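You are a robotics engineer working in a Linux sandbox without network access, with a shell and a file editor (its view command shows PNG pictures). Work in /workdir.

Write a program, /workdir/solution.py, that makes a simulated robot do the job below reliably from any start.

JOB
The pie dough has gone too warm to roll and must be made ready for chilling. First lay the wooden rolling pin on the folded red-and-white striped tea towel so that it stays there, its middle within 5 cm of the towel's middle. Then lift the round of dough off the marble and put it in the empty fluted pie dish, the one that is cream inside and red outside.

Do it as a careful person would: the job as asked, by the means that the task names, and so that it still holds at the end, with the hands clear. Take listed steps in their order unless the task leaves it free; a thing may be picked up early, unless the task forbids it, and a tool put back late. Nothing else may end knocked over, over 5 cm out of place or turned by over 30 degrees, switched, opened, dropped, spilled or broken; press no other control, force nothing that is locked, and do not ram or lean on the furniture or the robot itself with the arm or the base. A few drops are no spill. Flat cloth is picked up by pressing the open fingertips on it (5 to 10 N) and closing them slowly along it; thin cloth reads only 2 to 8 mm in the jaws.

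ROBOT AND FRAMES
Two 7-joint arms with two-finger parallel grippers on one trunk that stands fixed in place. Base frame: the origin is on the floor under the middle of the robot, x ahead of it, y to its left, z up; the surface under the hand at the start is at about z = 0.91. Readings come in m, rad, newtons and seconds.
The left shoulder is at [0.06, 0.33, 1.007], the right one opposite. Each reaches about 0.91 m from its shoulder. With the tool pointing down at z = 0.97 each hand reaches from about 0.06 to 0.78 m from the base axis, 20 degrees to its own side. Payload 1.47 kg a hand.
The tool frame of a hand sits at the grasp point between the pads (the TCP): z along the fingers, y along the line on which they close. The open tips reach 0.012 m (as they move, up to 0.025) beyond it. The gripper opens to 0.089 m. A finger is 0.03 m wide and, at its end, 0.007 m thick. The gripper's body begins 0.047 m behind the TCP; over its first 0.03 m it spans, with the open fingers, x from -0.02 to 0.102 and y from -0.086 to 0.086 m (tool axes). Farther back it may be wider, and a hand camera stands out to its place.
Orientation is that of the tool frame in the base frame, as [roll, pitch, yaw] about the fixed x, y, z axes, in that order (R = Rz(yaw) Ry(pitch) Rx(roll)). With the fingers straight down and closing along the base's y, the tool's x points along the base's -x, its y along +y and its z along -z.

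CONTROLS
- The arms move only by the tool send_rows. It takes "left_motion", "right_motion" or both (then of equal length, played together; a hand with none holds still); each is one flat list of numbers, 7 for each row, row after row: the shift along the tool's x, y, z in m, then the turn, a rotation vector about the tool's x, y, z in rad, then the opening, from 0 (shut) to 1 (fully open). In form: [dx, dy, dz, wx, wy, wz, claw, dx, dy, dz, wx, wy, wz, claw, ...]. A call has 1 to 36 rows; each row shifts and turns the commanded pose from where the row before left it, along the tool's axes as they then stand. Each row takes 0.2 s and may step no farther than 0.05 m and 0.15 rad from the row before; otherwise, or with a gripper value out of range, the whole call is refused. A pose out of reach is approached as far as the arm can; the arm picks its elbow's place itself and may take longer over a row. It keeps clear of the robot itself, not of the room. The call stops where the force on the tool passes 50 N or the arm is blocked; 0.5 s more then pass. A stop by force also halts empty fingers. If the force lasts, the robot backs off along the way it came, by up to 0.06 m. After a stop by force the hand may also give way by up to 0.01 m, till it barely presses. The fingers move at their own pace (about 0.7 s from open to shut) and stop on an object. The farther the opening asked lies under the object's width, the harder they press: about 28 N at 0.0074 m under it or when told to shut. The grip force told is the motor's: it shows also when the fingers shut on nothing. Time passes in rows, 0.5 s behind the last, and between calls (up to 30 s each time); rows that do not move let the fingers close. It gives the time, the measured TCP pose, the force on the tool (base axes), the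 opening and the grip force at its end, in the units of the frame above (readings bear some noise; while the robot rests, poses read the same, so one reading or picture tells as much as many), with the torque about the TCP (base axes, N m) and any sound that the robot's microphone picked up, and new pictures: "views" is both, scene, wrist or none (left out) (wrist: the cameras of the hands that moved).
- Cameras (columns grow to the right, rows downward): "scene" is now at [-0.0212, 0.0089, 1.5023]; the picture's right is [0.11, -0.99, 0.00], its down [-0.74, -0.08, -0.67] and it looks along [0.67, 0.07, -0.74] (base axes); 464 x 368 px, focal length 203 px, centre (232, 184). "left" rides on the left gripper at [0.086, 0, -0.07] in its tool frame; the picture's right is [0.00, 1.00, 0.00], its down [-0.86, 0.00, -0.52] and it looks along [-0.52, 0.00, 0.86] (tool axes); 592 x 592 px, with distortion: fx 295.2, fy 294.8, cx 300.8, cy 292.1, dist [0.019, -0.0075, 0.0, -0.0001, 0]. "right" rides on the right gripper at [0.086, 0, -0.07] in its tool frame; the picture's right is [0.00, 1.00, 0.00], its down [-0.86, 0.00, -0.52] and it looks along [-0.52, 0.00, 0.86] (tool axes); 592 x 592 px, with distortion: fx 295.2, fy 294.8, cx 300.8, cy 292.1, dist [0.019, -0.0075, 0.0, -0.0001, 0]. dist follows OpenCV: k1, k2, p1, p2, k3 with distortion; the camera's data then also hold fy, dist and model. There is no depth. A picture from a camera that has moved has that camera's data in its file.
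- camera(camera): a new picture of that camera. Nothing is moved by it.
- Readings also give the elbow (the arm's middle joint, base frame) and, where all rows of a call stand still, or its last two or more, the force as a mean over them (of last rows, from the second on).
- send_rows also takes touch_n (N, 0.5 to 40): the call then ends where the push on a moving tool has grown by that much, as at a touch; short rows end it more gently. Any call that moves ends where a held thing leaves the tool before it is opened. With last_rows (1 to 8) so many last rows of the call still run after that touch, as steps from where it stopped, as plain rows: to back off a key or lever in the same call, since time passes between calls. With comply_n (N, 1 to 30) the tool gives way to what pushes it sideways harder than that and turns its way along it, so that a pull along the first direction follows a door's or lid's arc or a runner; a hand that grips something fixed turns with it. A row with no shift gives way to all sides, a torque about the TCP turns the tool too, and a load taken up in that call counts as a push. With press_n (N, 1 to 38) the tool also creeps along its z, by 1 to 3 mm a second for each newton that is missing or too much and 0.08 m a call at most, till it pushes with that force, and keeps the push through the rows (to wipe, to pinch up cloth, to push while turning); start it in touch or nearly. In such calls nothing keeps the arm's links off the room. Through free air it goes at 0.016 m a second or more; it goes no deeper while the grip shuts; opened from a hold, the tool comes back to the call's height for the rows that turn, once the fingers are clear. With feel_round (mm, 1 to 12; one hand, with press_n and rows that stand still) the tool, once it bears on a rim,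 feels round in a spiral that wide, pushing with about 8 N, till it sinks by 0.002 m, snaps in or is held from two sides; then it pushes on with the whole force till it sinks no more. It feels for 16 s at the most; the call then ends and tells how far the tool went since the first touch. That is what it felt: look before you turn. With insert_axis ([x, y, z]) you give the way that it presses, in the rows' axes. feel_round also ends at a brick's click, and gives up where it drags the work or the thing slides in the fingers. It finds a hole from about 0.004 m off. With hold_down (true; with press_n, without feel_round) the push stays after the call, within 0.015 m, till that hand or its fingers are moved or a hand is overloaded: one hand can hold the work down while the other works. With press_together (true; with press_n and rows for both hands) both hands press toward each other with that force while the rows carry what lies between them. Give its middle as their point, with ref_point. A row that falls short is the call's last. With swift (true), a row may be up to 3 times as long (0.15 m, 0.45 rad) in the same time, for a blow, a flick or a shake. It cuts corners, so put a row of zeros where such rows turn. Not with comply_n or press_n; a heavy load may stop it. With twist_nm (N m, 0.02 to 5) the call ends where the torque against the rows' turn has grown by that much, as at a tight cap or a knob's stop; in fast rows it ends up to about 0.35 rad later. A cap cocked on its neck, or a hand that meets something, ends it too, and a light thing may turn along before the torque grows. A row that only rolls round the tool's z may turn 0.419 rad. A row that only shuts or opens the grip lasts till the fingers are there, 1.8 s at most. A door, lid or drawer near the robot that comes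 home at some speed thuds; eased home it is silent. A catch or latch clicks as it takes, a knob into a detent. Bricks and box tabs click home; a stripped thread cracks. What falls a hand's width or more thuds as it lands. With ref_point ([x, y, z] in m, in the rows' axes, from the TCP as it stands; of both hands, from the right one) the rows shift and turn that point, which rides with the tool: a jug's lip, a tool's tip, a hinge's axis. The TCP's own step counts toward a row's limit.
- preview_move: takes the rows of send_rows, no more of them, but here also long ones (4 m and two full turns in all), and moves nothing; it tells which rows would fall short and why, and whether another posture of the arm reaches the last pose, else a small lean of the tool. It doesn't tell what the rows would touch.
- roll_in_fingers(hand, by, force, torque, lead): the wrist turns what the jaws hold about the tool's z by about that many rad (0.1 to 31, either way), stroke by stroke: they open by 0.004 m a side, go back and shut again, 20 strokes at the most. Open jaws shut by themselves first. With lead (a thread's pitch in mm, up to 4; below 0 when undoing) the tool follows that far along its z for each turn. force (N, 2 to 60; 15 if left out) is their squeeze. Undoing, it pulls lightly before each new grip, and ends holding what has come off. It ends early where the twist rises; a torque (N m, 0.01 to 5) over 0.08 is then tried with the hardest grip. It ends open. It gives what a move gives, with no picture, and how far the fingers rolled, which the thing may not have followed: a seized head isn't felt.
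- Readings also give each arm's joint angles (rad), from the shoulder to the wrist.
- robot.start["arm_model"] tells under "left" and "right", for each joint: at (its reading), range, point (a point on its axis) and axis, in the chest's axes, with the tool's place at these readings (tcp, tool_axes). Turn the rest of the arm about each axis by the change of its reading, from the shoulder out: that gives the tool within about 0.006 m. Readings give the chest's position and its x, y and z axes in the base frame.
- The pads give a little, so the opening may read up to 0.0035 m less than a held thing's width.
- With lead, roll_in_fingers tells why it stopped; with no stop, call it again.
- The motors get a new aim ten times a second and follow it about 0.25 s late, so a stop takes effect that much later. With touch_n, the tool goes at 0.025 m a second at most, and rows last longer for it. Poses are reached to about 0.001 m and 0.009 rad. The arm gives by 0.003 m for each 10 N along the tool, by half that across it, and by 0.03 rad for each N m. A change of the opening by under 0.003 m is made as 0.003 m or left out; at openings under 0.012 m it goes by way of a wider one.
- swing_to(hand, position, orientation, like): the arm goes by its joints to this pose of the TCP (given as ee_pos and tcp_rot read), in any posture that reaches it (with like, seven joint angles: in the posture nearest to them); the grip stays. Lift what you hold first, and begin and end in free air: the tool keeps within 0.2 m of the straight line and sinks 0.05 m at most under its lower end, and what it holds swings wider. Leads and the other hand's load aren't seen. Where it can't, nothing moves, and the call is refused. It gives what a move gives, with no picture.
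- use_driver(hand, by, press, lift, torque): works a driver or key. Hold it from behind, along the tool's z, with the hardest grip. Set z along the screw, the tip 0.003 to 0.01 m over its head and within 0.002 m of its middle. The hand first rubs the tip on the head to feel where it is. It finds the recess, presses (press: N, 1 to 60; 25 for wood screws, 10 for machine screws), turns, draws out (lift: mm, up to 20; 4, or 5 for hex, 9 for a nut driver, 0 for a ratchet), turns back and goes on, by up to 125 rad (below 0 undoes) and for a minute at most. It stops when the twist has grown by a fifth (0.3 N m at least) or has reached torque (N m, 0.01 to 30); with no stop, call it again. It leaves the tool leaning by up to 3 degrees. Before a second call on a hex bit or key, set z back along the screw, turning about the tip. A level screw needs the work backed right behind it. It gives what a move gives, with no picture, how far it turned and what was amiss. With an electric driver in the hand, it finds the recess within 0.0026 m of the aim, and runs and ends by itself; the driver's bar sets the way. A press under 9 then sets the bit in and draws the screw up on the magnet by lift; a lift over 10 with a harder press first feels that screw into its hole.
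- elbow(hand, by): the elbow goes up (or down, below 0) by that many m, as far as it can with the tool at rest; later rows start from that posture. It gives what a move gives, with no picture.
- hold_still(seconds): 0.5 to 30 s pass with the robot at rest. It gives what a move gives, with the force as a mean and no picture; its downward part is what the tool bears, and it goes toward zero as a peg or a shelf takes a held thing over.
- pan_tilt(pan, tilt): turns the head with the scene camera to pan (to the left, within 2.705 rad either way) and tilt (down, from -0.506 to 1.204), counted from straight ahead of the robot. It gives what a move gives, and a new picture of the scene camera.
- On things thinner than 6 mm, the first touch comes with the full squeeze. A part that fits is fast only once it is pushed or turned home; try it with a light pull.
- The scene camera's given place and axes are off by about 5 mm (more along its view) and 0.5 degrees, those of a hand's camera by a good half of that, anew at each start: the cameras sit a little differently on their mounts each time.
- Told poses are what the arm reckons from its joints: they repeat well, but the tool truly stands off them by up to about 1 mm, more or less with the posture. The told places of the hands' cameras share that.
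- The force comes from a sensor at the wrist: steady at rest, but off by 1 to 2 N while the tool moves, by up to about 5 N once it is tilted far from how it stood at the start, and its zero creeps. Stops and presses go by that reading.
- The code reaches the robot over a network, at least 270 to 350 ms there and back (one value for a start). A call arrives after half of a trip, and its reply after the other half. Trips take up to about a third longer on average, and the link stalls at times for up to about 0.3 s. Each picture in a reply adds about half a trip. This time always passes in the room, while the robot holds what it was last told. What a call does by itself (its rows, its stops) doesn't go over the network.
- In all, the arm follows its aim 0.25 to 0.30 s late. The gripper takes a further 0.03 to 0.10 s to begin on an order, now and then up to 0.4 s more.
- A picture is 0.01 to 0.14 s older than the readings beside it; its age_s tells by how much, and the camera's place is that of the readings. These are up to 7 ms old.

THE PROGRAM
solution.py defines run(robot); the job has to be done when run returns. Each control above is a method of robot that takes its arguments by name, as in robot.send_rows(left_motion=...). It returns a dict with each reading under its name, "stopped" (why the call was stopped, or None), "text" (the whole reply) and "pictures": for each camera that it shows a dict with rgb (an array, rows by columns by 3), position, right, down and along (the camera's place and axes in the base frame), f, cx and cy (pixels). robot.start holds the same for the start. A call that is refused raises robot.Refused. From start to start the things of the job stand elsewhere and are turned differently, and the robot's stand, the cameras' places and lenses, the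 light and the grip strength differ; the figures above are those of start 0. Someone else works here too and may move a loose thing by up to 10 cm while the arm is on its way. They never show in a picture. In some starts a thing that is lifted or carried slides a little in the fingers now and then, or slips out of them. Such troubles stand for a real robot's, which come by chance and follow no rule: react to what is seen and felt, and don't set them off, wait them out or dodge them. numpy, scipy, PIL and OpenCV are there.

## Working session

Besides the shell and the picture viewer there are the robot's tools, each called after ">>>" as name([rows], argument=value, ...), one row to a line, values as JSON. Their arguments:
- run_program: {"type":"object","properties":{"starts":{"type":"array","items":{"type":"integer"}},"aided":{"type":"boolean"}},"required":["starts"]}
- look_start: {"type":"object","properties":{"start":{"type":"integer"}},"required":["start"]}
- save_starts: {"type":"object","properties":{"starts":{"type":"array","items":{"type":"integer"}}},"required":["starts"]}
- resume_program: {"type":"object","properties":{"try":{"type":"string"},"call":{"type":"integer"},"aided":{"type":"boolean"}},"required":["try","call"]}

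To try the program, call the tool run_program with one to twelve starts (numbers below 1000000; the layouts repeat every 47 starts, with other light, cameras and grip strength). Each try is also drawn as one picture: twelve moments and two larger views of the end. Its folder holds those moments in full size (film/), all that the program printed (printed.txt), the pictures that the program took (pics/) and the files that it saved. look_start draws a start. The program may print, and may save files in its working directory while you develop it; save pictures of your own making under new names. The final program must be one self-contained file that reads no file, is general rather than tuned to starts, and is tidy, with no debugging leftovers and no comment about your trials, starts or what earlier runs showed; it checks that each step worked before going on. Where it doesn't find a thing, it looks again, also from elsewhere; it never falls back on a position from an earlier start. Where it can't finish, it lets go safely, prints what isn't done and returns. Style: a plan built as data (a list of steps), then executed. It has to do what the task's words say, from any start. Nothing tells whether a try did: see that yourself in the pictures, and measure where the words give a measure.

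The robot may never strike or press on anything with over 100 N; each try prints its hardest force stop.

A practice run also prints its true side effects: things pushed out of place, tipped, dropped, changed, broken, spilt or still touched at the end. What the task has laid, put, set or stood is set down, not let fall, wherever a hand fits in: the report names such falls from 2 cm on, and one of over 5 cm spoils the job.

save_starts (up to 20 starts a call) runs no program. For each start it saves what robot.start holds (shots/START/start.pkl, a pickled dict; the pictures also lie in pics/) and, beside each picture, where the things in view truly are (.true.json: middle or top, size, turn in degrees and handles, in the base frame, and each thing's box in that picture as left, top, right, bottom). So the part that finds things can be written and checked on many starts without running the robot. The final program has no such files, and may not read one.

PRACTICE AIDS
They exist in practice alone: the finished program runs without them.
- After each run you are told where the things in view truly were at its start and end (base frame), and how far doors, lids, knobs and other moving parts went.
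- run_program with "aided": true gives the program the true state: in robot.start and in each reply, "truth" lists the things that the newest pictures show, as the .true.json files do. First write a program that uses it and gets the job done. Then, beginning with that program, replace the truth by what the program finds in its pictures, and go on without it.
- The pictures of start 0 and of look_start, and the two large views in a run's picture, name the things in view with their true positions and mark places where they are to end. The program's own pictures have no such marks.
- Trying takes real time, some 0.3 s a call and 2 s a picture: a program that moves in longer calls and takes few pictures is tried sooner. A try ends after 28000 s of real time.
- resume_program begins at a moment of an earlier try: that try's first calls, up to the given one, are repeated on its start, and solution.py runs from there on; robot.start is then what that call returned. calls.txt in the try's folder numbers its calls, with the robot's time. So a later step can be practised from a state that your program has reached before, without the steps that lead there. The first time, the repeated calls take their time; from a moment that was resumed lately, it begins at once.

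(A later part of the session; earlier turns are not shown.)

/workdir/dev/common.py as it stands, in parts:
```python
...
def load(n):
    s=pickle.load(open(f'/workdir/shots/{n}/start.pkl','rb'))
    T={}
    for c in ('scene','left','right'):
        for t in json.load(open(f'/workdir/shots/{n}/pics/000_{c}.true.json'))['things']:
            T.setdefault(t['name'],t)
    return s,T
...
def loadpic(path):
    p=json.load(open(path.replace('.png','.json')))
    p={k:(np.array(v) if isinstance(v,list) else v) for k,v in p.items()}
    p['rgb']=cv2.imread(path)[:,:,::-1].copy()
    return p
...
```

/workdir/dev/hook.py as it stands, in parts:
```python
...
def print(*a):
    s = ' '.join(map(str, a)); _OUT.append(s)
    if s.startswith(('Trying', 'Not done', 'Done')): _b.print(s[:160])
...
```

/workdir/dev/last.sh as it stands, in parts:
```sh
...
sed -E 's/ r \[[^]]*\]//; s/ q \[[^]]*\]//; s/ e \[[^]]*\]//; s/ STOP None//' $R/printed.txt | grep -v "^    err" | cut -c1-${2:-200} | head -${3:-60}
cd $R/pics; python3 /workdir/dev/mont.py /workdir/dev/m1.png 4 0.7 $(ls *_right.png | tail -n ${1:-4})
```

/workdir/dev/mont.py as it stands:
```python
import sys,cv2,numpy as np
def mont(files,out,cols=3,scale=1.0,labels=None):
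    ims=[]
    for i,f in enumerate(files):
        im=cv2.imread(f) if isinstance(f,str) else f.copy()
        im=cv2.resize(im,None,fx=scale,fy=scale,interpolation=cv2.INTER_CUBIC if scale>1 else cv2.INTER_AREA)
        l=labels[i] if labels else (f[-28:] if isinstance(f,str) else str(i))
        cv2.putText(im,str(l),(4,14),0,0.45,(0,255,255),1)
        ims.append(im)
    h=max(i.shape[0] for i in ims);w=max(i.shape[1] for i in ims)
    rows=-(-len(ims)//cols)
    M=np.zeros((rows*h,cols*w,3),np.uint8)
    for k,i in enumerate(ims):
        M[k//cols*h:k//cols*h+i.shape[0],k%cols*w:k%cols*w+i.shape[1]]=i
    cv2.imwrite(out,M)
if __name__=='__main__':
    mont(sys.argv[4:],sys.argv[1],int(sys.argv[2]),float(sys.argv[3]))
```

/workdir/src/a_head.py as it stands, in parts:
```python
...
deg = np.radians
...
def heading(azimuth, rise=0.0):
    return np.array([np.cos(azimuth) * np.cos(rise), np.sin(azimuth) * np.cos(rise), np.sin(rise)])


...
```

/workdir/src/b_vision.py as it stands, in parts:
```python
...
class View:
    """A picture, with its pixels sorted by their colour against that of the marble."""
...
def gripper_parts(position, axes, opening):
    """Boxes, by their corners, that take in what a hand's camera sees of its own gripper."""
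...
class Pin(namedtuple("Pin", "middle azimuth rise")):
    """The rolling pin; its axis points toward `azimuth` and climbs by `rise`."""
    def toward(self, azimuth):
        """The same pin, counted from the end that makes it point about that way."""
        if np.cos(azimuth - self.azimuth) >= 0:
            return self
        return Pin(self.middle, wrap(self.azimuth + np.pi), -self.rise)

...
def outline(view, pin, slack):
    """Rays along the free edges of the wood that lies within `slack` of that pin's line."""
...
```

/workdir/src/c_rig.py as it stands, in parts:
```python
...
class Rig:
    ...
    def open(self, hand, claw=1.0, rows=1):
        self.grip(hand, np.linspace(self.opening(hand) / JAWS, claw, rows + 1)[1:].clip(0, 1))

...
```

>>> run_program(starts=[0,1,4,16,18,24], aided=true)

```text
start 0: the program ran to its end; ended at 88 s after 38 calls; force stops 0; side effects: none; picture: runs/014_start0/film.png
truly, at the start (base frame, m): rolling pin middle [0.564, -0.131, 0.942], turned -91.0 degrees; folded tea towel middle [0.851, 0.094, 0.918], turned -27.0 degrees; pie dough middle [0.562, -0.079, 0.918]; pie dish middle [0.398, 0.3, 0.932], turned -95.0 degrees; front left hob knob middle [0.438, -0.628, 0.924], turned to 0.0 degrees (shut 0.0, open 180.0)
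truly, at the end (base frame, m): rolling pin middle [0.852, 0.093, 0.947], turned -32.0 degrees; folded tea towel middle [0.851, 0.094, 0.918], turned -27.0 degrees; pie dough middle [0.398, 0.302, 0.929]; pie dish middle [0.398, 0.3, 0.932], turned -95.0 degrees; front left hob knob middle [0.438, -0.628, 0.924], turned to 0.0 degrees (shut 0.0, open 180.0); pastry strip middle [0.386, 0.696, 0.916]; pastry strip middle [0.433, 0.696, 0.916]; back left hob knob middle [0.438, -0.718, 0.924], turned to 0.0 degrees (shut 0.0, open 180.0); pastry strip middle [0.477, 0.699, 0.916]; pastry strip middle [0.526, 0.696, 0.916]; oven mode dial middle [0.274, -0.562, 0.817], turned to 0.0 degrees (shut 0.0, open 270.0); back right hob knob middle [0.438, -0.808, 0.924], turned to 0.0 degrees (shut 0.0, open 180.0); baking sheet middle [0.55, 0.698, 0.919], turned 0.0 degrees
truly, parts that move: front left hob knob turns from 0 (shut) to 180 (open) degrees: 0 at the start, 0 to 0 on the way, 0 at the end; back left hob knob turns from 0 (shut) to 180 (open) degrees: 0 at the start, 0 to 0 on the way, 0 at the end; oven mode dial turns from 0 (shut) to 270 (open) degrees: 0 at the start, 0 to 0 on the way, 0 at the end; back right hob knob turns from 0 (shut) to 180 (open) degrees: 0 at the start, 0 to 0 on the way, 0 at the end; baking unit top drawer slides from 0 (shut) to 420 (open) mm: 0 at the start, 0 to 0 on the way, 0 at the end
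Done.

start 1: the program ran to its end; ended at 90 s after 40 calls; force stops 0; side effects: none; picture: runs/014_start1/film.png
truly, at the start (base frame, m): rolling pin middle [0.614, -0.331, 0.942], turned -92.0 degrees; folded tea towel middle [0.935, -0.269, 0.918], turned 28.0 degrees; pie dough middle [0.612, -0.279, 0.918]; pie dish middle [0.536, 0.102, 0.932], turned 172.0 degrees
truly, at the end (base frame, m): rolling pin middle [0.928, -0.271, 0.947], turned -147.0 degrees; folded tea towel middle [0.935, -0.269, 0.918], turned 28.0 degrees; pie dough middle [0.536, 0.103, 0.93]; pie dish middle [0.536, 0.102, 0.932], turned 172.0 degrees; pastry strip middle [0.436, 0.496, 0.916]; pastry strip middle [0.483, 0.496, 0.916]; pastry strip middle [0.527, 0.499, 0.916]; pastry strip middle [0.576, 0.496, 0.916]
truly, parts that move: baking unit top drawer slides from 0 (shut) to 420 (open) mm: 0 at the start, 0 to 0 on the way, 0 at the end
Done.

start 4: the program ran to its end; ended at 90 s after 38 calls; force stops 0; side effects: none; picture: runs/014_start4/film.png
truly, at the start (base frame, m): rolling pin middle [0.614, -0.181, 0.942], turned -92.0 degrees; folded tea towel middle [0.855, -0.3, 0.918], turned -117.0 degrees; pie dough middle [0.612, -0.129, 0.918]; pie dish middle [0.529, 0.252, 0.932], turned -90.0 degrees
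truly, at the end (base frame, m): rolling pin middle [0.858, -0.297, 0.947], turned -157.0 degrees; folded tea towel middle [0.855, -0.3, 0.918], turned -117.0 degrees; pie dough middle [0.53, 0.25, 0.929]; pie dish middle [0.529, 0.252, 0.932], turned -90.0 degrees; pastry strip middle [0.436, 0.646, 0.916]; pastry strip middle [0.483, 0.646, 0.916]; front left hob knob middle [0.488, -0.678, 0.924], turned to 0.0 degrees (shut 0.0, open 180.0); pastry strip middle [0.527, 0.649, 0.916]; back left hob knob middle [0.488, -0.768, 0.924], turned to 0.0 degrees (shut 0.0, open 180.0); oven mode dial middle [0.324, -0.612, 0.817], turned to 0.0 degrees (shut 0.0, open 270.0); pastry strip middle [0.576, 0.646, 0.916]
truly, parts that move: front left hob knob turns from 0 (shut) to 180 (open) degrees: 0 at the start, 0 to 0 on the way, 0 at the end; back left hob knob turns from 0 (shut) to 180 (open) degrees: 0 at the start, 0 to 0 on the way, 0 at the end; oven mode dial turns from 0 (shut) to 270 (open) degrees: 0 at the start, 0 to 0 on the way, 0 at the end; baking unit top drawer slides from 0 (shut) to 420 (open) mm: 0 at the start, 0 to 0 on the way, 0 at the end
Done.

start 16: the program ran to its end; ended at 94 s after 42 calls; force stops 0; side effects: none; picture: runs/014_start16/film.png
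truly, at the start (base frame, m): rolling pin middle [0.664, -0.131, 0.942], turned -91.0 degrees; folded tea towel middle [0.836, 0.021, 0.918], turned -10.0 degrees; pie dough middle [0.662, -0.079, 0.918]; pie dish middle [0.564, 0.377, 0.932], turned 179.0 degrees
truly, at the end (base frame, m): rolling pin middle [0.828, 0.022, 0.947], turned -66.0 degrees; folded tea towel middle [0.836, 0.021, 0.918], turned -10.0 degrees; pie dough middle [0.577, 0.401, 0.93]; pie dish middle [0.564, 0.377, 0.932], turned 179.0 degrees; pastry strip middle [0.486, 0.696, 0.916]; front left hob knob middle [0.538, -0.628, 0.924], turned to 0.0 degrees (shut 0.0, open 180.0); pastry strip middle [0.533, 0.696, 0.916]; back left hob knob middle [0.538, -0.718, 0.924], turned to 0.0 degrees (shut 0.0, open 180.0); oven mode dial middle [0.374, -0.562, 0.817], turned to 0.0 degrees (shut 0.0, open 270.0)
truly, parts that move: front left hob knob turns from 0 (shut) to 180 (open) degrees: 0 at the start, 0 to 0 on the way, 0 at the end; back left hob knob turns from 0 (shut) to 180 (open) degrees: 0 at the start, 0 to 0 on the way, 0 at the end; oven mode dial turns from 0 (shut) to 270 (open) degrees: 0 at the start, 0 to 0 on the way, 0 at the end; baking unit top drawer slides from 0 (shut) to 420 (open) mm: 0 at the start, 0 to 0 on the way, 0 at the end
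Trying again to put the dough in the pie dish: swing_to was refused: it found no way there; nothing moved.
Trying again to put the dough in the pie dish: the dough is not in the fingers.
Done.

start 18: the program ran to its end; ended at 88 s after 38 calls; force stops 0; side effects: none; picture: runs/014_start18/film.png
truly, at the start (base frame, m): rolling pin middle [0.614, -0.131, 0.942], turned -92.0 degrees; folded tea towel middle [0.886, -0.284, 0.918], turned -71.0 degrees; pie dough middle [0.612, -0.079, 0.918]; pie dish middle [0.512, 0.3, 0.932], turned 19.0 degrees
truly, at the end (base frame, m): rolling pin middle [0.883, -0.277, 0.947], turned -172.0 degrees; folded tea towel middle [0.886, -0.284, 0.918], turned -71.0 degrees; pie dough middle [0.513, 0.301, 0.929]; pie dish middle [0.512, 0.3, 0.932], turned 19.0 degrees; front left hob knob middle [0.488, -0.628, 0.924], turned to 0.0 degrees (shut 0.0, open 180.0); pastry strip middle [0.436, 0.696, 0.916]; pastry strip middle [0.483, 0.696, 0.916]; back left hob knob middle [0.488, -0.718, 0.924], turned to 0.0 degrees (shut 0.0, open 180.0); pastry strip middle [0.527, 0.699, 0.916]; oven mode dial middle [0.324, -0.562, 0.817], turned to 0.0 degrees (shut 0.0, open 270.0)
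truly, parts that move: front left hob knob turns from 0 (shut) to 180 (open) degrees: 0 at the start, 0 to 0 on the way, 0 at the end; back left hob knob turns from 0 (shut) to 180 (open) degrees: 0 at the start, 0 to 0 on the way, 0 at the end; oven mode dial turns from 0 (shut) to 270 (open) degrees: 0 at the start, 0 to 0 on the way, 0 at the end; baking unit top drawer slides from 0 (shut) to 420 (open) mm: 0 at the start, 0 to 0 on the way, 0 at the end
Done.

start 24: the program ran to its end; ended at 83 s after 38 calls; force stops 0; side effects: none; picture: runs/014_start24/film.png
truly, at the start (base frame, m): rolling pin middle [0.664, -0.181, 0.942], turned -92.0 degrees; folded tea towel middle [0.931, -0.24, 0.918], turned 15.0 degrees; pie dough middle [0.662, -0.129, 0.918]; pie dish middle [0.57, 0.291, 0.932], turned 103.0 degrees; front left hob knob middle [0.538, -0.678, 0.924], turned to 0.0 degrees (shut 0.0, open 180.0); back left hob knob middle [0.538, -0.768, 0.924], turned to 0.0 degrees (shut 0.0, open 180.0); oven mode dial middle [0.374, -0.612, 0.817], turned to 0.0 degrees (shut 0.0, open 270.0); back right hob knob middle [0.538, -0.858, 0.924], turned to 0.0 degrees (shut 0.0, open 180.0)
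truly, at the end (base frame, m): rolling pin middle [0.928, -0.236, 0.947], turned -146.0 degrees; folded tea towel middle [0.932, -0.24, 0.918], turned 15.0 degrees; pie dough middle [0.57, 0.298, 0.929]; pie dish middle [0.57, 0.291, 0.932], turned 103.0 degrees; pastry strip middle [0.486, 0.646, 0.916]; pastry strip middle [0.533, 0.646, 0.916]; front left hob knob middle [0.538, -0.678, 0.924], turned to 0.0 degrees (shut 0.0, open 180.0); oven mode dial middle [0.374, -0.612, 0.817], turned to 0.0 degrees (shut 0.0, open 270.0); pastry strip middle [0.577, 0.649, 0.916]
truly, parts that move: front left hob knob turns from 0 (shut) to 180 (open) degrees: 0 at the start, 0 to 0 on the way, 0 at the end; back left hob knob turns from 0 (shut) to 180 (open) degrees: 0 at the start, 0 to 0 on the way, 0 at the end; oven mode dial turns from 0 (shut) to 270 (open) degrees: 0 at the start, 0 to 0 on the way, 0 at the end; back right hob knob turns from 0 (shut) to 180 (open) degrees: 0 at the start, 0 to 0 on the way, 0 at the end; baking unit top drawer slides from 0 (shut) to 420 (open) mm: 0 at the start, 0 to 0 on the way, 0 at the end; baking unit middle drawer slides from 0 (shut) to 420 (open) mm: 0 at the start, 0 to 0 on the way, 0 at the end
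Done.
```

```bash
cd /workdir && grep -H HELP runs/014_*/debug.txt | cut -c10-; cut -c1-235 runs/014_start16/debug.txt
```

```text
start0/debug.txt:      HELP fit_pin 6 [ -2.  11. -14.]
start0/debug.txt:      HELP find_towel 6 [-11.  -8.   9.]
start0/debug.txt:      HELP fit_pin 8 [ -1. -20.  13.]
start0/debug.txt:      HELP fit_pin 19 [ 6. -5. -8.]
start1/debug.txt:      HELP fit_pin 6 [  1.   5. -13.]
start1/debug.txt:      HELP fit_pin 8 [  2. -12.   2.]
start1/debug.txt:      HELP fit_pin 19 [20. 14. 19.]
start1/debug.txt:      HELP find_pin 22 [50. -8. -7.]
start16/debug.txt:      HELP find_dough 4 [-346.  107.   10.]
start16/debug.txt:      HELP fit_pin 6 [  2.  13. -15.]
start16/debug.txt:      HELP fit_pin 8 [  1.   8. -12.]
start16/debug.txt:      HELP find_towel 14 [-0. 14.  9.]
start16/debug.txt:      HELP find_towel 22 [-584.  474.    9.]
start16/debug.txt:      HELP find_pin 22 None
start16/debug.txt:      HELP find_towel 25 [-588.  474.    9.]
start16/debug.txt:      HELP find_pin 25 None
start16/debug.txt:      HELP find_towel 38 [-588.  471.    9.]
start16/debug.txt:      HELP find_pin 38 None
start18/debug.txt:      HELP fit_pin 6 [ -1.  12. -10.]
start24/debug.txt:      HELP fit_pin 6 [-2. 12. -6.]
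start24/debug.txt:      HELP fit_pin 19 [-171.  -89.  143.]
start24/debug.txt:      HELP find_towel 22 [-688.  728.    9.]
start4/debug.txt:      HELP fit_pin 6 [  3.  10. -13.]
start4/debug.txt:      HELP fit_pin 19 [15.  4. -2.]
    1 t  3.2 swing l p[0.3  0.55 1.25] F[0.1 0.1 0.1] w0.0888 g0.1 e1.30 q[-0.7 -0.3 -0.   1.5 -0.   1.9 -0.6] 
    2 t  6.4 swing r p[ 0.3  -0.55  1.25] F[0.1 0.  0.1] w0.0888 g0.0 e1.30 q[-0.7 -0.3 -0.   1.5 -0.   1.9 -0.6] 
      HELP find_dough 4 [-346.  107.   10.]
survey@4 [0.3s] pin [18  1 -2] az83.5 r0.0 (-91 z[0.905, 0.979]) | towel [-4  3] | dough [0 0] az90 ([0.662, -0.079, 0.918] top 0.927) | dish [15 14] | lead None
    5 t 12.0 swing l p[ 0.614 -0.092  1.231] F[0.6 0.  1.1] w0.0888 g0.1 e1.25 q[ 0.8  0.5  0.   1.  -0.5  1.2  0.7] 
      HELP fit_pin 6 [  2.  13. -15.]
size_up_pin@6 [0.4s] pin [0 0 0] az-91.0 r-4.0 (-91 z[0.905, 0.979]) | towel [-6  3] | dough [1 0] az169 ([0.662, -0.079, 0.918] top 0.927) | dish [15 14] | lead 0.03
    7 t 16.3 send_ l p[ 0.664 -0.092  1.053] F[0.6 0.9 0. ] w0.0888 g0.2 e1.19 q[ 0.1  0.8  0.6  1.   0.3  1.1 -1.2] 
      HELP fit_pin 8 [  1.   8. -12.]
    9 t 18.5 send_ l p[ 0.664 -0.092  0.993] F[0.  0.  0.9] w0.0888 g0.1 e1.18 q[ 0.1  0.8  0.6  1.2  0.4  0.9 -1.3] 
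   10 t 22.4 send_ l p[ 0.666 -0.092  0.951] F[0.3 0.4 0.4] w0.0888 g0.1 e1.17 q[ 0.1  0.8  0.6  1.2  0.4  0.9 -1.4] 
reach_for_pin@10 [0.2s] pin [0 0 0] az-91.0 r-4.0 (-91 z[0.905, 0.978]) | towel [-6  3] | dough [1 0] az169 ([0.662, -0.079, 0.918] top 0.927) | dish [15 14] | lead 0.03
   11 t 25.7 send_ l p[ 0.665 -0.092  0.951] F[-0.2  0.1  2.4] w0.0412 g27.2 e1.17 q[ 0.1  0.8  0.6  1.2  0.4  0.9 -1.4] 
   12 t 27.7 send_ l p[ 0.665 -0.09   0.984] F[ 0.1  0.7 -3.9] w0.0412 g27.2 e1.18 q[ 0.   0.8  0.7  1.2  0.4  0.9 -1.4] 
lift_pin@12 [0.0s] pin [0 1 0] az-91.0 r2.0 (-92 z[0.947, 1.009]) | towel [-6  3] | dough [1 1] az169 ([0.662, -0.08, 0.918] top 0.929) | dish [15 14] | lead 0.03
   13 t 31.2 send_ l p[0.814 0.06  0.986] F[ 0.   0.  -3.2] w0.0412 g27.5 e1.14 q[-0.1  1.   0.5  1.   0.4  0.8 -1.2] 
      HELP find_towel 14 [-0. 14.  9.]
carry_pin@14 [0.3s] pin [ -1   2 -32] az-66.0 r0.0 (-67 z[0.948, 1.012]) | towel [0 0] | dough [1 1] az169 ([0.662, -0.08, 0.918] top 0.929) | dish [15 14] | lead 0.03
   15 t 36.0 send_ l p[0.814 0.06  0.955] F[ 0.6  0.6 -1.2] w0.0412 g27.6 e1.13 q[-0.   1.   0.5  1.   0.4  0.8 -1.2] stopped in row 14 (left hand): the force on the tool changed by as much as was asked; the 
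   16 t 40.0 send_ l p[0.814 0.06  0.955] F[0.2 0.2 0.9] w0.0888 g0.1 e1.13 q[-0.   1.   0.5  1.   0.4  0.8 -1.2] 
   17 t 41.9 send_ l p[0.805 0.081 1.079] F[0.6 0.6 0.7] w0.0888 g0.1 e1.15 q[-0.   0.9  0.5  0.8  0.4  1.  -1.1] 
set_pin_down@17 [0.0s] pin [2 2 1] az-66.0 r0.0 (-66 z[0.925, 0.97]) | towel [0 0] | dough [1 1] az169 ([0.662, -0.08, 0.918] top 0.929) | dish [15 14] | lead 0.03
   18 t 44.3 swing l p[0.698 0.083 1.235] F[0.1 0.4 0.9] w0.0888 g0.1 e1.25 q[ 0.2  0.4  0.   1.   0.7  1.3 -1. ] 
pin_is_laid@19 [0.3s] pin [ 8 -6 -5] az114.6 r3.1 (-66 z[0.925, 0.97]) | towel [1 4] | dough [1 1] az169 ([0.662, -0.08, 0.918] top 0.929) | dish [15 14] | lead 0.03
   20 t 47.9 swing l p[0.3  0.55 1.25] F[-0.2 -0.2  0.1] w0.0888 g0.1 e1.30 q[-0.7 -0.3 -0.   1.5 -0.   1.9 -0.6] 
      HELP find_towel 22 [-584.  474.    9.]
      HELP find_pin 22 None
survey@22 [0.3s] pin [0 0 0] az114.0 r0.0 (-66 z[0.925, 0.97]) | towel [0 0] | dough [12 -1] az95 ([0.662, -0.08, 0.918] top 0.929) | dish [15 16] | lead 0.03
size_up_dough@22 [0.1s] pin [0 0 0] az114.0 r0.0 (-66 z[0.925, 0.97]) | towel [0 0] | dough [12 -1] az95 ([0.662, -0.08, 0.918] top 0.929) | dish [15 16] | lead 0.03
Trying again to put the dough in the pie dish: swing_to was refused: it found no way there; nothing moved.
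   23 t 52.6 send_ l p[0.3  0.55 1.25] F[-0.3 -0.2  0.2] w0.0888 g0.0 e1.30 q[-0.7 -0.3 -0.   1.5 -0.   1.9 -0.6] 
      HELP find_towel 25 [-588.  474.    9.]
      HELP find_pin 25 None
survey@25 [0.3s] pin [0 0 0] az114.0 r0.0 (-66 z[0.925, 0.97]) | towel [0 0] | dough [12 -1] az94 ([0.662, -0.08, 0.918] top 0.929) | dish [17 15] | lead 0.03
   26 t 58.5 swing l p[ 0.646 -0.061  1.123] F[0.  0.1 1.1] w0.0888 g0.0 e1.26 q[ 0.6  0.4 -0.   1.3  0.   0.9 -0. ] 
size_up_dough@27 [0.1s] pin [0 0 0] az114.0 r0.0 (-66 z[0.925, 0.97]) | towel [0 0] | dough [2 4] az92 ([0.662, -0.08, 0.918] top 0.929) | dish [17 15] | lead 0.03
   28 t 61.0 send_ l p[ 0.647 -0.066  1.028] F[ 0.1  1.3 -0.5] w0.0888 g0.1 e1.18 q[ 0.5  0.8  0.1  0.8  0.   1.4 -0.5] 
   30 t 62.9 send_ l p[ 0.663 -0.074  0.977] F[-0.2  0.2  0.4] w0.0888 g0.0 e1.16 q[ 0.5  0.9  0.1  0.8  0.   1.3 -0.5] 
   31 t 65.7 send_ l p[ 0.663 -0.074  0.936] F[0.  0.2 3.5] w0.0888 g0.8 e1.17 q[ 0.5  0.8  0.1  1.   0.   1.1 -0.5] 
reach_for_dough@31 [0.1s] pin [0 0 0] az114.0 r0.0 (-66 z[0.925, 0.97]) | towel [0 0] | dough [2 4] az92 ([0.662, -0.08, 0.918] top 0.929) | dish [17 15] | pitch 12
   32 t 75.1 send_ l p[ 0.664 -0.075  0.942] F[-0.4 -0.2  6.9] w0.0099 g12.2 e1.16 q[ 0.5  0.8  0.1  0.9  0.   1.2 -0.5] 
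pinch_dough@32 [0.1s] pin [0 0 0] az114.0 r0.0 (-66 z[0.925, 0.97]) | towel [0 0] | dough [-1  5] az92 ([0.665, -0.081, 0.92] top 0.952) | dish [17 15] | pitch 12
   33 t 79.2 send_ l p[0.581 0.393 1.041] F[-0.4  0.1 -1.8] w0.0084 g8.4 e1.29 q[-0.   0.2 -0.1  1.6  0.   1.4 -1.2] 
carry_dough@33 [0.0s] pin [0 0 0] az114.0 r0.0 (-66 z[0.925, 0.97]) | towel [0 0] | dough [  86 -473] az92 ([0.578, 0.397, 1.001] top 1.060) | dish [17 15] | pitch 0
Trying again to put the dough in the pie dish: the dough is not in the fingers.
   34 t 82.8 send_ l p[0.581 0.392 1.04 ] F[-0.2  0.1  0. ] w0.0888 g0.0 e1.29 q[-0.   0.2 -0.1  1.6  0.   1.4 -1.2] 
   35 t 84.3 send_ l p[0.58  0.392 1.101] F[0.  0.1 0. ] w0.0888 g0.1 e1.29 q[-0.   0.2 -0.1  1.4  0.   1.5 -1.2] 
   36 t 86.2 swing l p[0.299 0.55  1.25 ] F[-0.5  0.1  0. ] w0.0888 g0.1 e1.30 q[-0.7 -0.3 -0.   1.5 -0.   1.9 -0.6] 
      HELP find_towel 38 [-588.  471.    9.]
      HELP find_pin 38 None
survey@38 [0.3s] pin [0 0 0] az114.0 r0.0 (-66 z[0.925, 0.97]) | towel [0 0] | dough [28 30] az127 ([0.577, 0.401, 0.93] top 0.981) | dish [15 17] | pitch 0
   39 t 91.0 swing l p[0.546 0.39  1.113] F[ 0.2 -0.1  1.9] w0.0888 g0.0 e1.30 q[-0.1 -0.4  0.   2.2 -0.   0.7  0. ] 
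dough_is_in_dish@40 [0.1s] pin [0 0 0] az114.0 r0.0 (-66 z[0.925, 0.97]) | towel [0 0] | dough [-3  6] az115 ([0.577, 0.401, 0.93] top 0.981) | dish [-2  5] | pitch 0
   41 t 94.2 swing l p[0.3   0.551 1.25 ] F[-0.2  0.2 -0.4] w0.0888 g0.2 e1.30 q[-0.7 -0.3 -0.   1.5 -0.   1.9 -0.6] 
Done.
```

View /workdir/runs/014_start16/film.png

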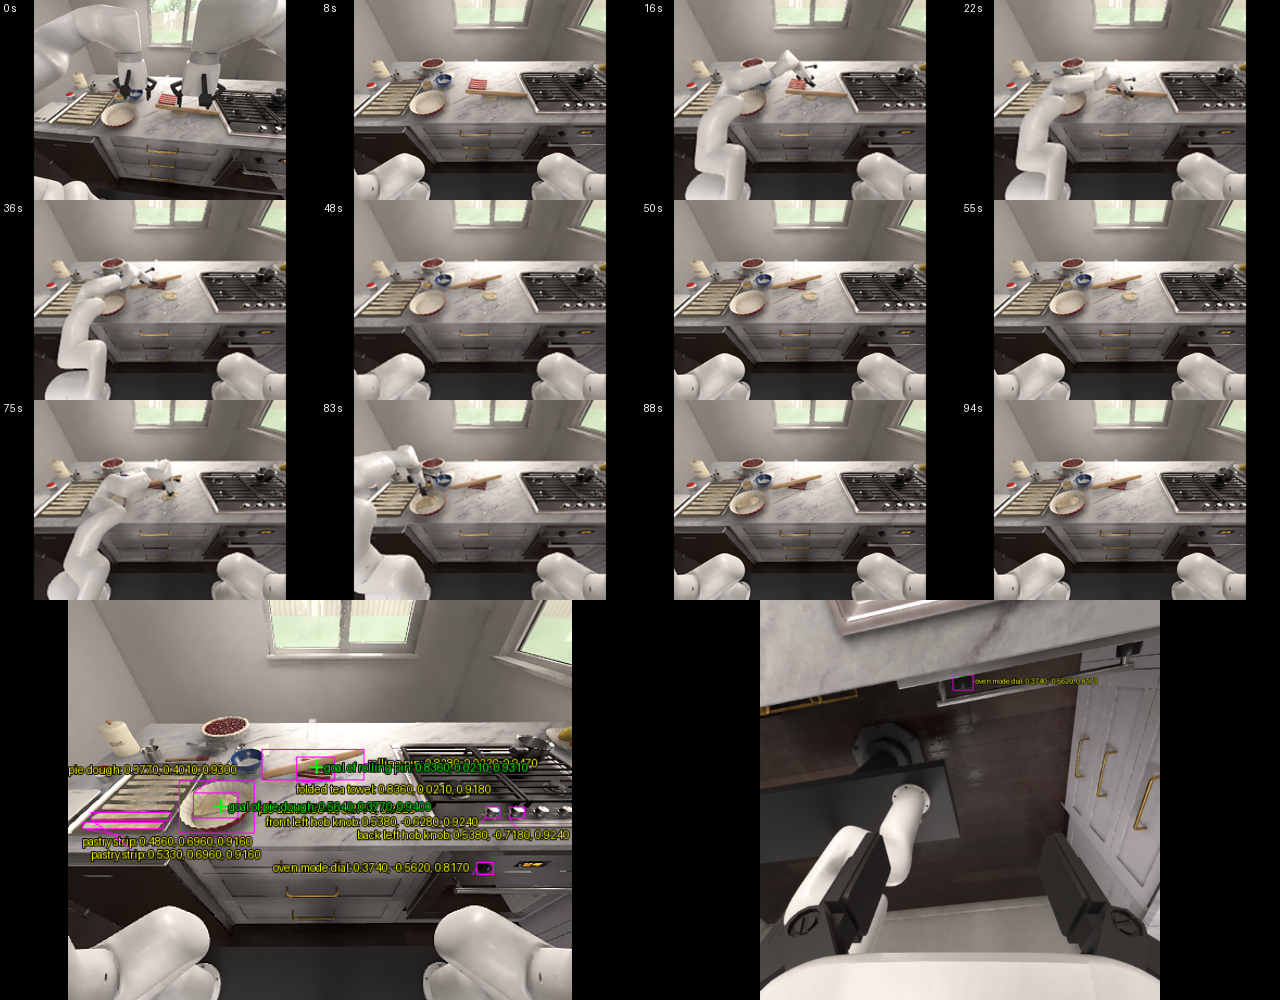

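```bash
cd /workdir && cat > dev/show.py <<'EOF'
import sys,time,os;sys.path.insert(0,'/workdir/dev')
from common import *
from mont import mont
exec(''.join(open(f).read() for f in sorted(glob.glob('/workdir/src/[a-e]_*.py'))))
def colour(v):
    im=np.zeros(v.red.shape+(3,),np.uint8)+60
    for m,c in ((v.dark,(0,0,0)),(v.marble,(170,170,170)),(v.marble&v.dark,(110,110,110)),(v.hidden,(120,0,120)),(v.red,(0,0,255)),(v.wood,(0,110,200)),(v.cream,(200,255,200)),(v.doughy,(0,255,255)),(v.blue,(255,0,0))): im[m]=c
    return im
def looks(pattern,steps=None,cams=None):
    """yield Views of all camera calls"""
    for run in sorted(sum((glob.glob('/workdir/runs/'+p) for p in pattern.split(',')),[])):
        if not os.path.exists(run+'/log.json'): continue
        log=json.load(open(run+'/log.json'));tints={}
        files={c:sorted(glob.glob(run+'/pics/*_%s.png'%c))[1:] for c in ('scene','left','right')}
        for e in log:
            for c in e.get('pics',[]):
                if not files[c]: continue
                f=files[c].pop(0)
                if e['control']!='camera': continue
                want=(steps is None or e['step'] in steps) and (cams is None or (c=='scene')==(cams=='scene'))
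                if not want and c in tints: continue
                p=loadpic(f);g=()
                if c!='scene':
                    H=e['hands'][c];g=gripper_parts(np.array(H[0]),Rotation.from_euler('xyz',H[1]).as_matrix(),H[2])
                v=View(p,tints.get(c),g);tints.setdefault(c,v.tint)
                if not want: continue
                v.rgb=p['rgb'];v.T={k.split()[-1]:t for k,t in e['truth'].items()};v.C={k:np.array(t['centre']) for k,t in v.T.items()}
                v.step=e['step'];v.call=e['call'];v.cam=c;v.run=run.split('/')[-1];v.name='%s@%d'%(v.run.replace('start',''),v.call);v.e=e
                yield v
def true_pin(v):
    t=v.T['pin'];return Pin(np.array(t['centre']),deg(t['yaw']),0.0).toward(1.57)._replace(rise=deg(3.9) if 0.937<t['centre'][2]<0.945 else 0.0)
def show(views,cols=4,scale=.75,out='/workdir/dev/m1.png',raw=True):
    ims=[];labels=[]
    for v in views:
        if raw: ims+=[getattr(v,'drawn',v.rgb)[:,:,::-1].copy()];labels+=[v.name+' '+v.step]
        ims+=[colour(v)];labels+=['' if raw else v.name]
    mont(ims,out,cols,scale,labels)
if __name__=='__main__':
    names=sys.argv[3:]
    show([v for n in names for v in looks(n.split('@')[0].replace('_','_start')) if v.name==n],int(sys.argv[1]),float(sys.argv[2]))
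EOF
cat > dev/t7.py <<'EOF'
from show import *
# signed distance of the wood outline from the true pin, by place along the pin
import matplotlib
rows=[]
for v in looks('014*',('size_up_pin','reach_for_pin'),'hand'):
    pin=true_pin(v)
    rays=outline(v,pin,0.02)
    axis=heading(pin.azimuth,pin.rise);off=v.position-pin.middle
    n=np.cross(rays,axis);n/=np.linalg.norm(n,axis=1)[:,None]
    d=n@off
    sl=rays@axis;s=(off@axis-sl*(rays@off))/(1-sl**2)
    out=[]
    for a in np.arange(-.27,.27,.03):
        m=(s>a)&(s<a+.03)
        out.append('%4.1f'%(500*(np.median(d[m&(d>0)])-np.median(d[m&(d<0)]))) if (m&(d>0)).sum()>2 and (m&(d<0)).sum()>2 else '    ')
    print('%-9s'%v.name,' '.join(out),'| s %.0f %.0f'%(1000*s.min(),1000*s.max()),'mm/px %.2f'%((v.position[2]-.942)/.295))
EOF
sed -i '/import matplotlib/d' dev/t7.py; cd dev; python3 t7.py; python3 show.py 4 0.75 014_0@6 014_0@8 014_1@19 014_24@19 014_16@14 014_16@6
```

```text
014_0@6   12.1 18.3 19.0 19.9 20.3 20.9 21.4 21.1 21.6 26.7 24.5 21.6 19.7 19.1 18.6 17.4 16.5  9.6      | s -257 250 mm/px 1.35
014_0@8   11.4 17.6 18.4 19.0 19.7 20.3 20.8 20.9 20.8 21.8 21.6 19.2 19.7                               | s -264 115 mm/px 0.75
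014_1@6   13.1 18.3 19.3 20.3 20.2 21.3 21.2 21.4 21.8 24.9 22.4 23.7 19.8 18.7           16.3  8.2      | s -261 249 mm/px 1.35
014_1@8                            15.9 20.7 20.8 20.8 22.1 20.7 11.7 18.0 18.5 18.0 17.2 16.1 11.0      | s -101 262 mm/px 0.73
014_16@6   9.2 17.5 18.5 19.5 20.0 20.9 21.0 20.8 21.0 22.0 22.3 12.8 19.9 19.0 18.8           10.1      | s -251 256 mm/px 1.35
014_16@8  11.6 13.1 13.5 13.4 13.5 16.5 16.5 15.6 15.4 15.4 15.0 10.2 14.6                               | s -264 114 mm/px 0.75
014_18@6  11.2 18.0 18.8 19.6 20.4 21.1 21.6 21.2 21.5 23.3 22.6 19.0 20.4 19.0 18.7 17.8 16.8 11.8      | s -257 256 mm/px 1.35
014_18@8                           20.7 21.1 21.1 21.2 22.0 22.0 14.4 19.3 19.2 18.5 17.8 16.8 11.4      | s -100 267 mm/px 0.73
014_24@6  14.0 18.0 18.9 19.9 20.6 21.3 21.4 21.4 21.4 23.8 23.9 19.3 20.8 19.1 18.8 17.8 16.7 12.3      | s -260 257 mm/px 1.35
014_24@8                           21.0 21.2 21.2 21.5 22.0 21.8 20.2 19.6 19.4 18.4 17.7 16.5 10.2      | s -101 263 mm/px 0.73
014_4@6   12.6 18.3 19.2 19.8 20.5 21.2 21.3 21.1 21.7 22.9 23.3 22.8 20.2 19.2 18.6 17.5 16.2  9.0      | s -259 250 mm/px 1.35
014_4@8                            15.4 20.8 20.8 21.2 22.0 21.9 18.3 19.6 19.3 18.5 17.7 16.5 11.5      | s -101 264 mm/px 0.73
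```

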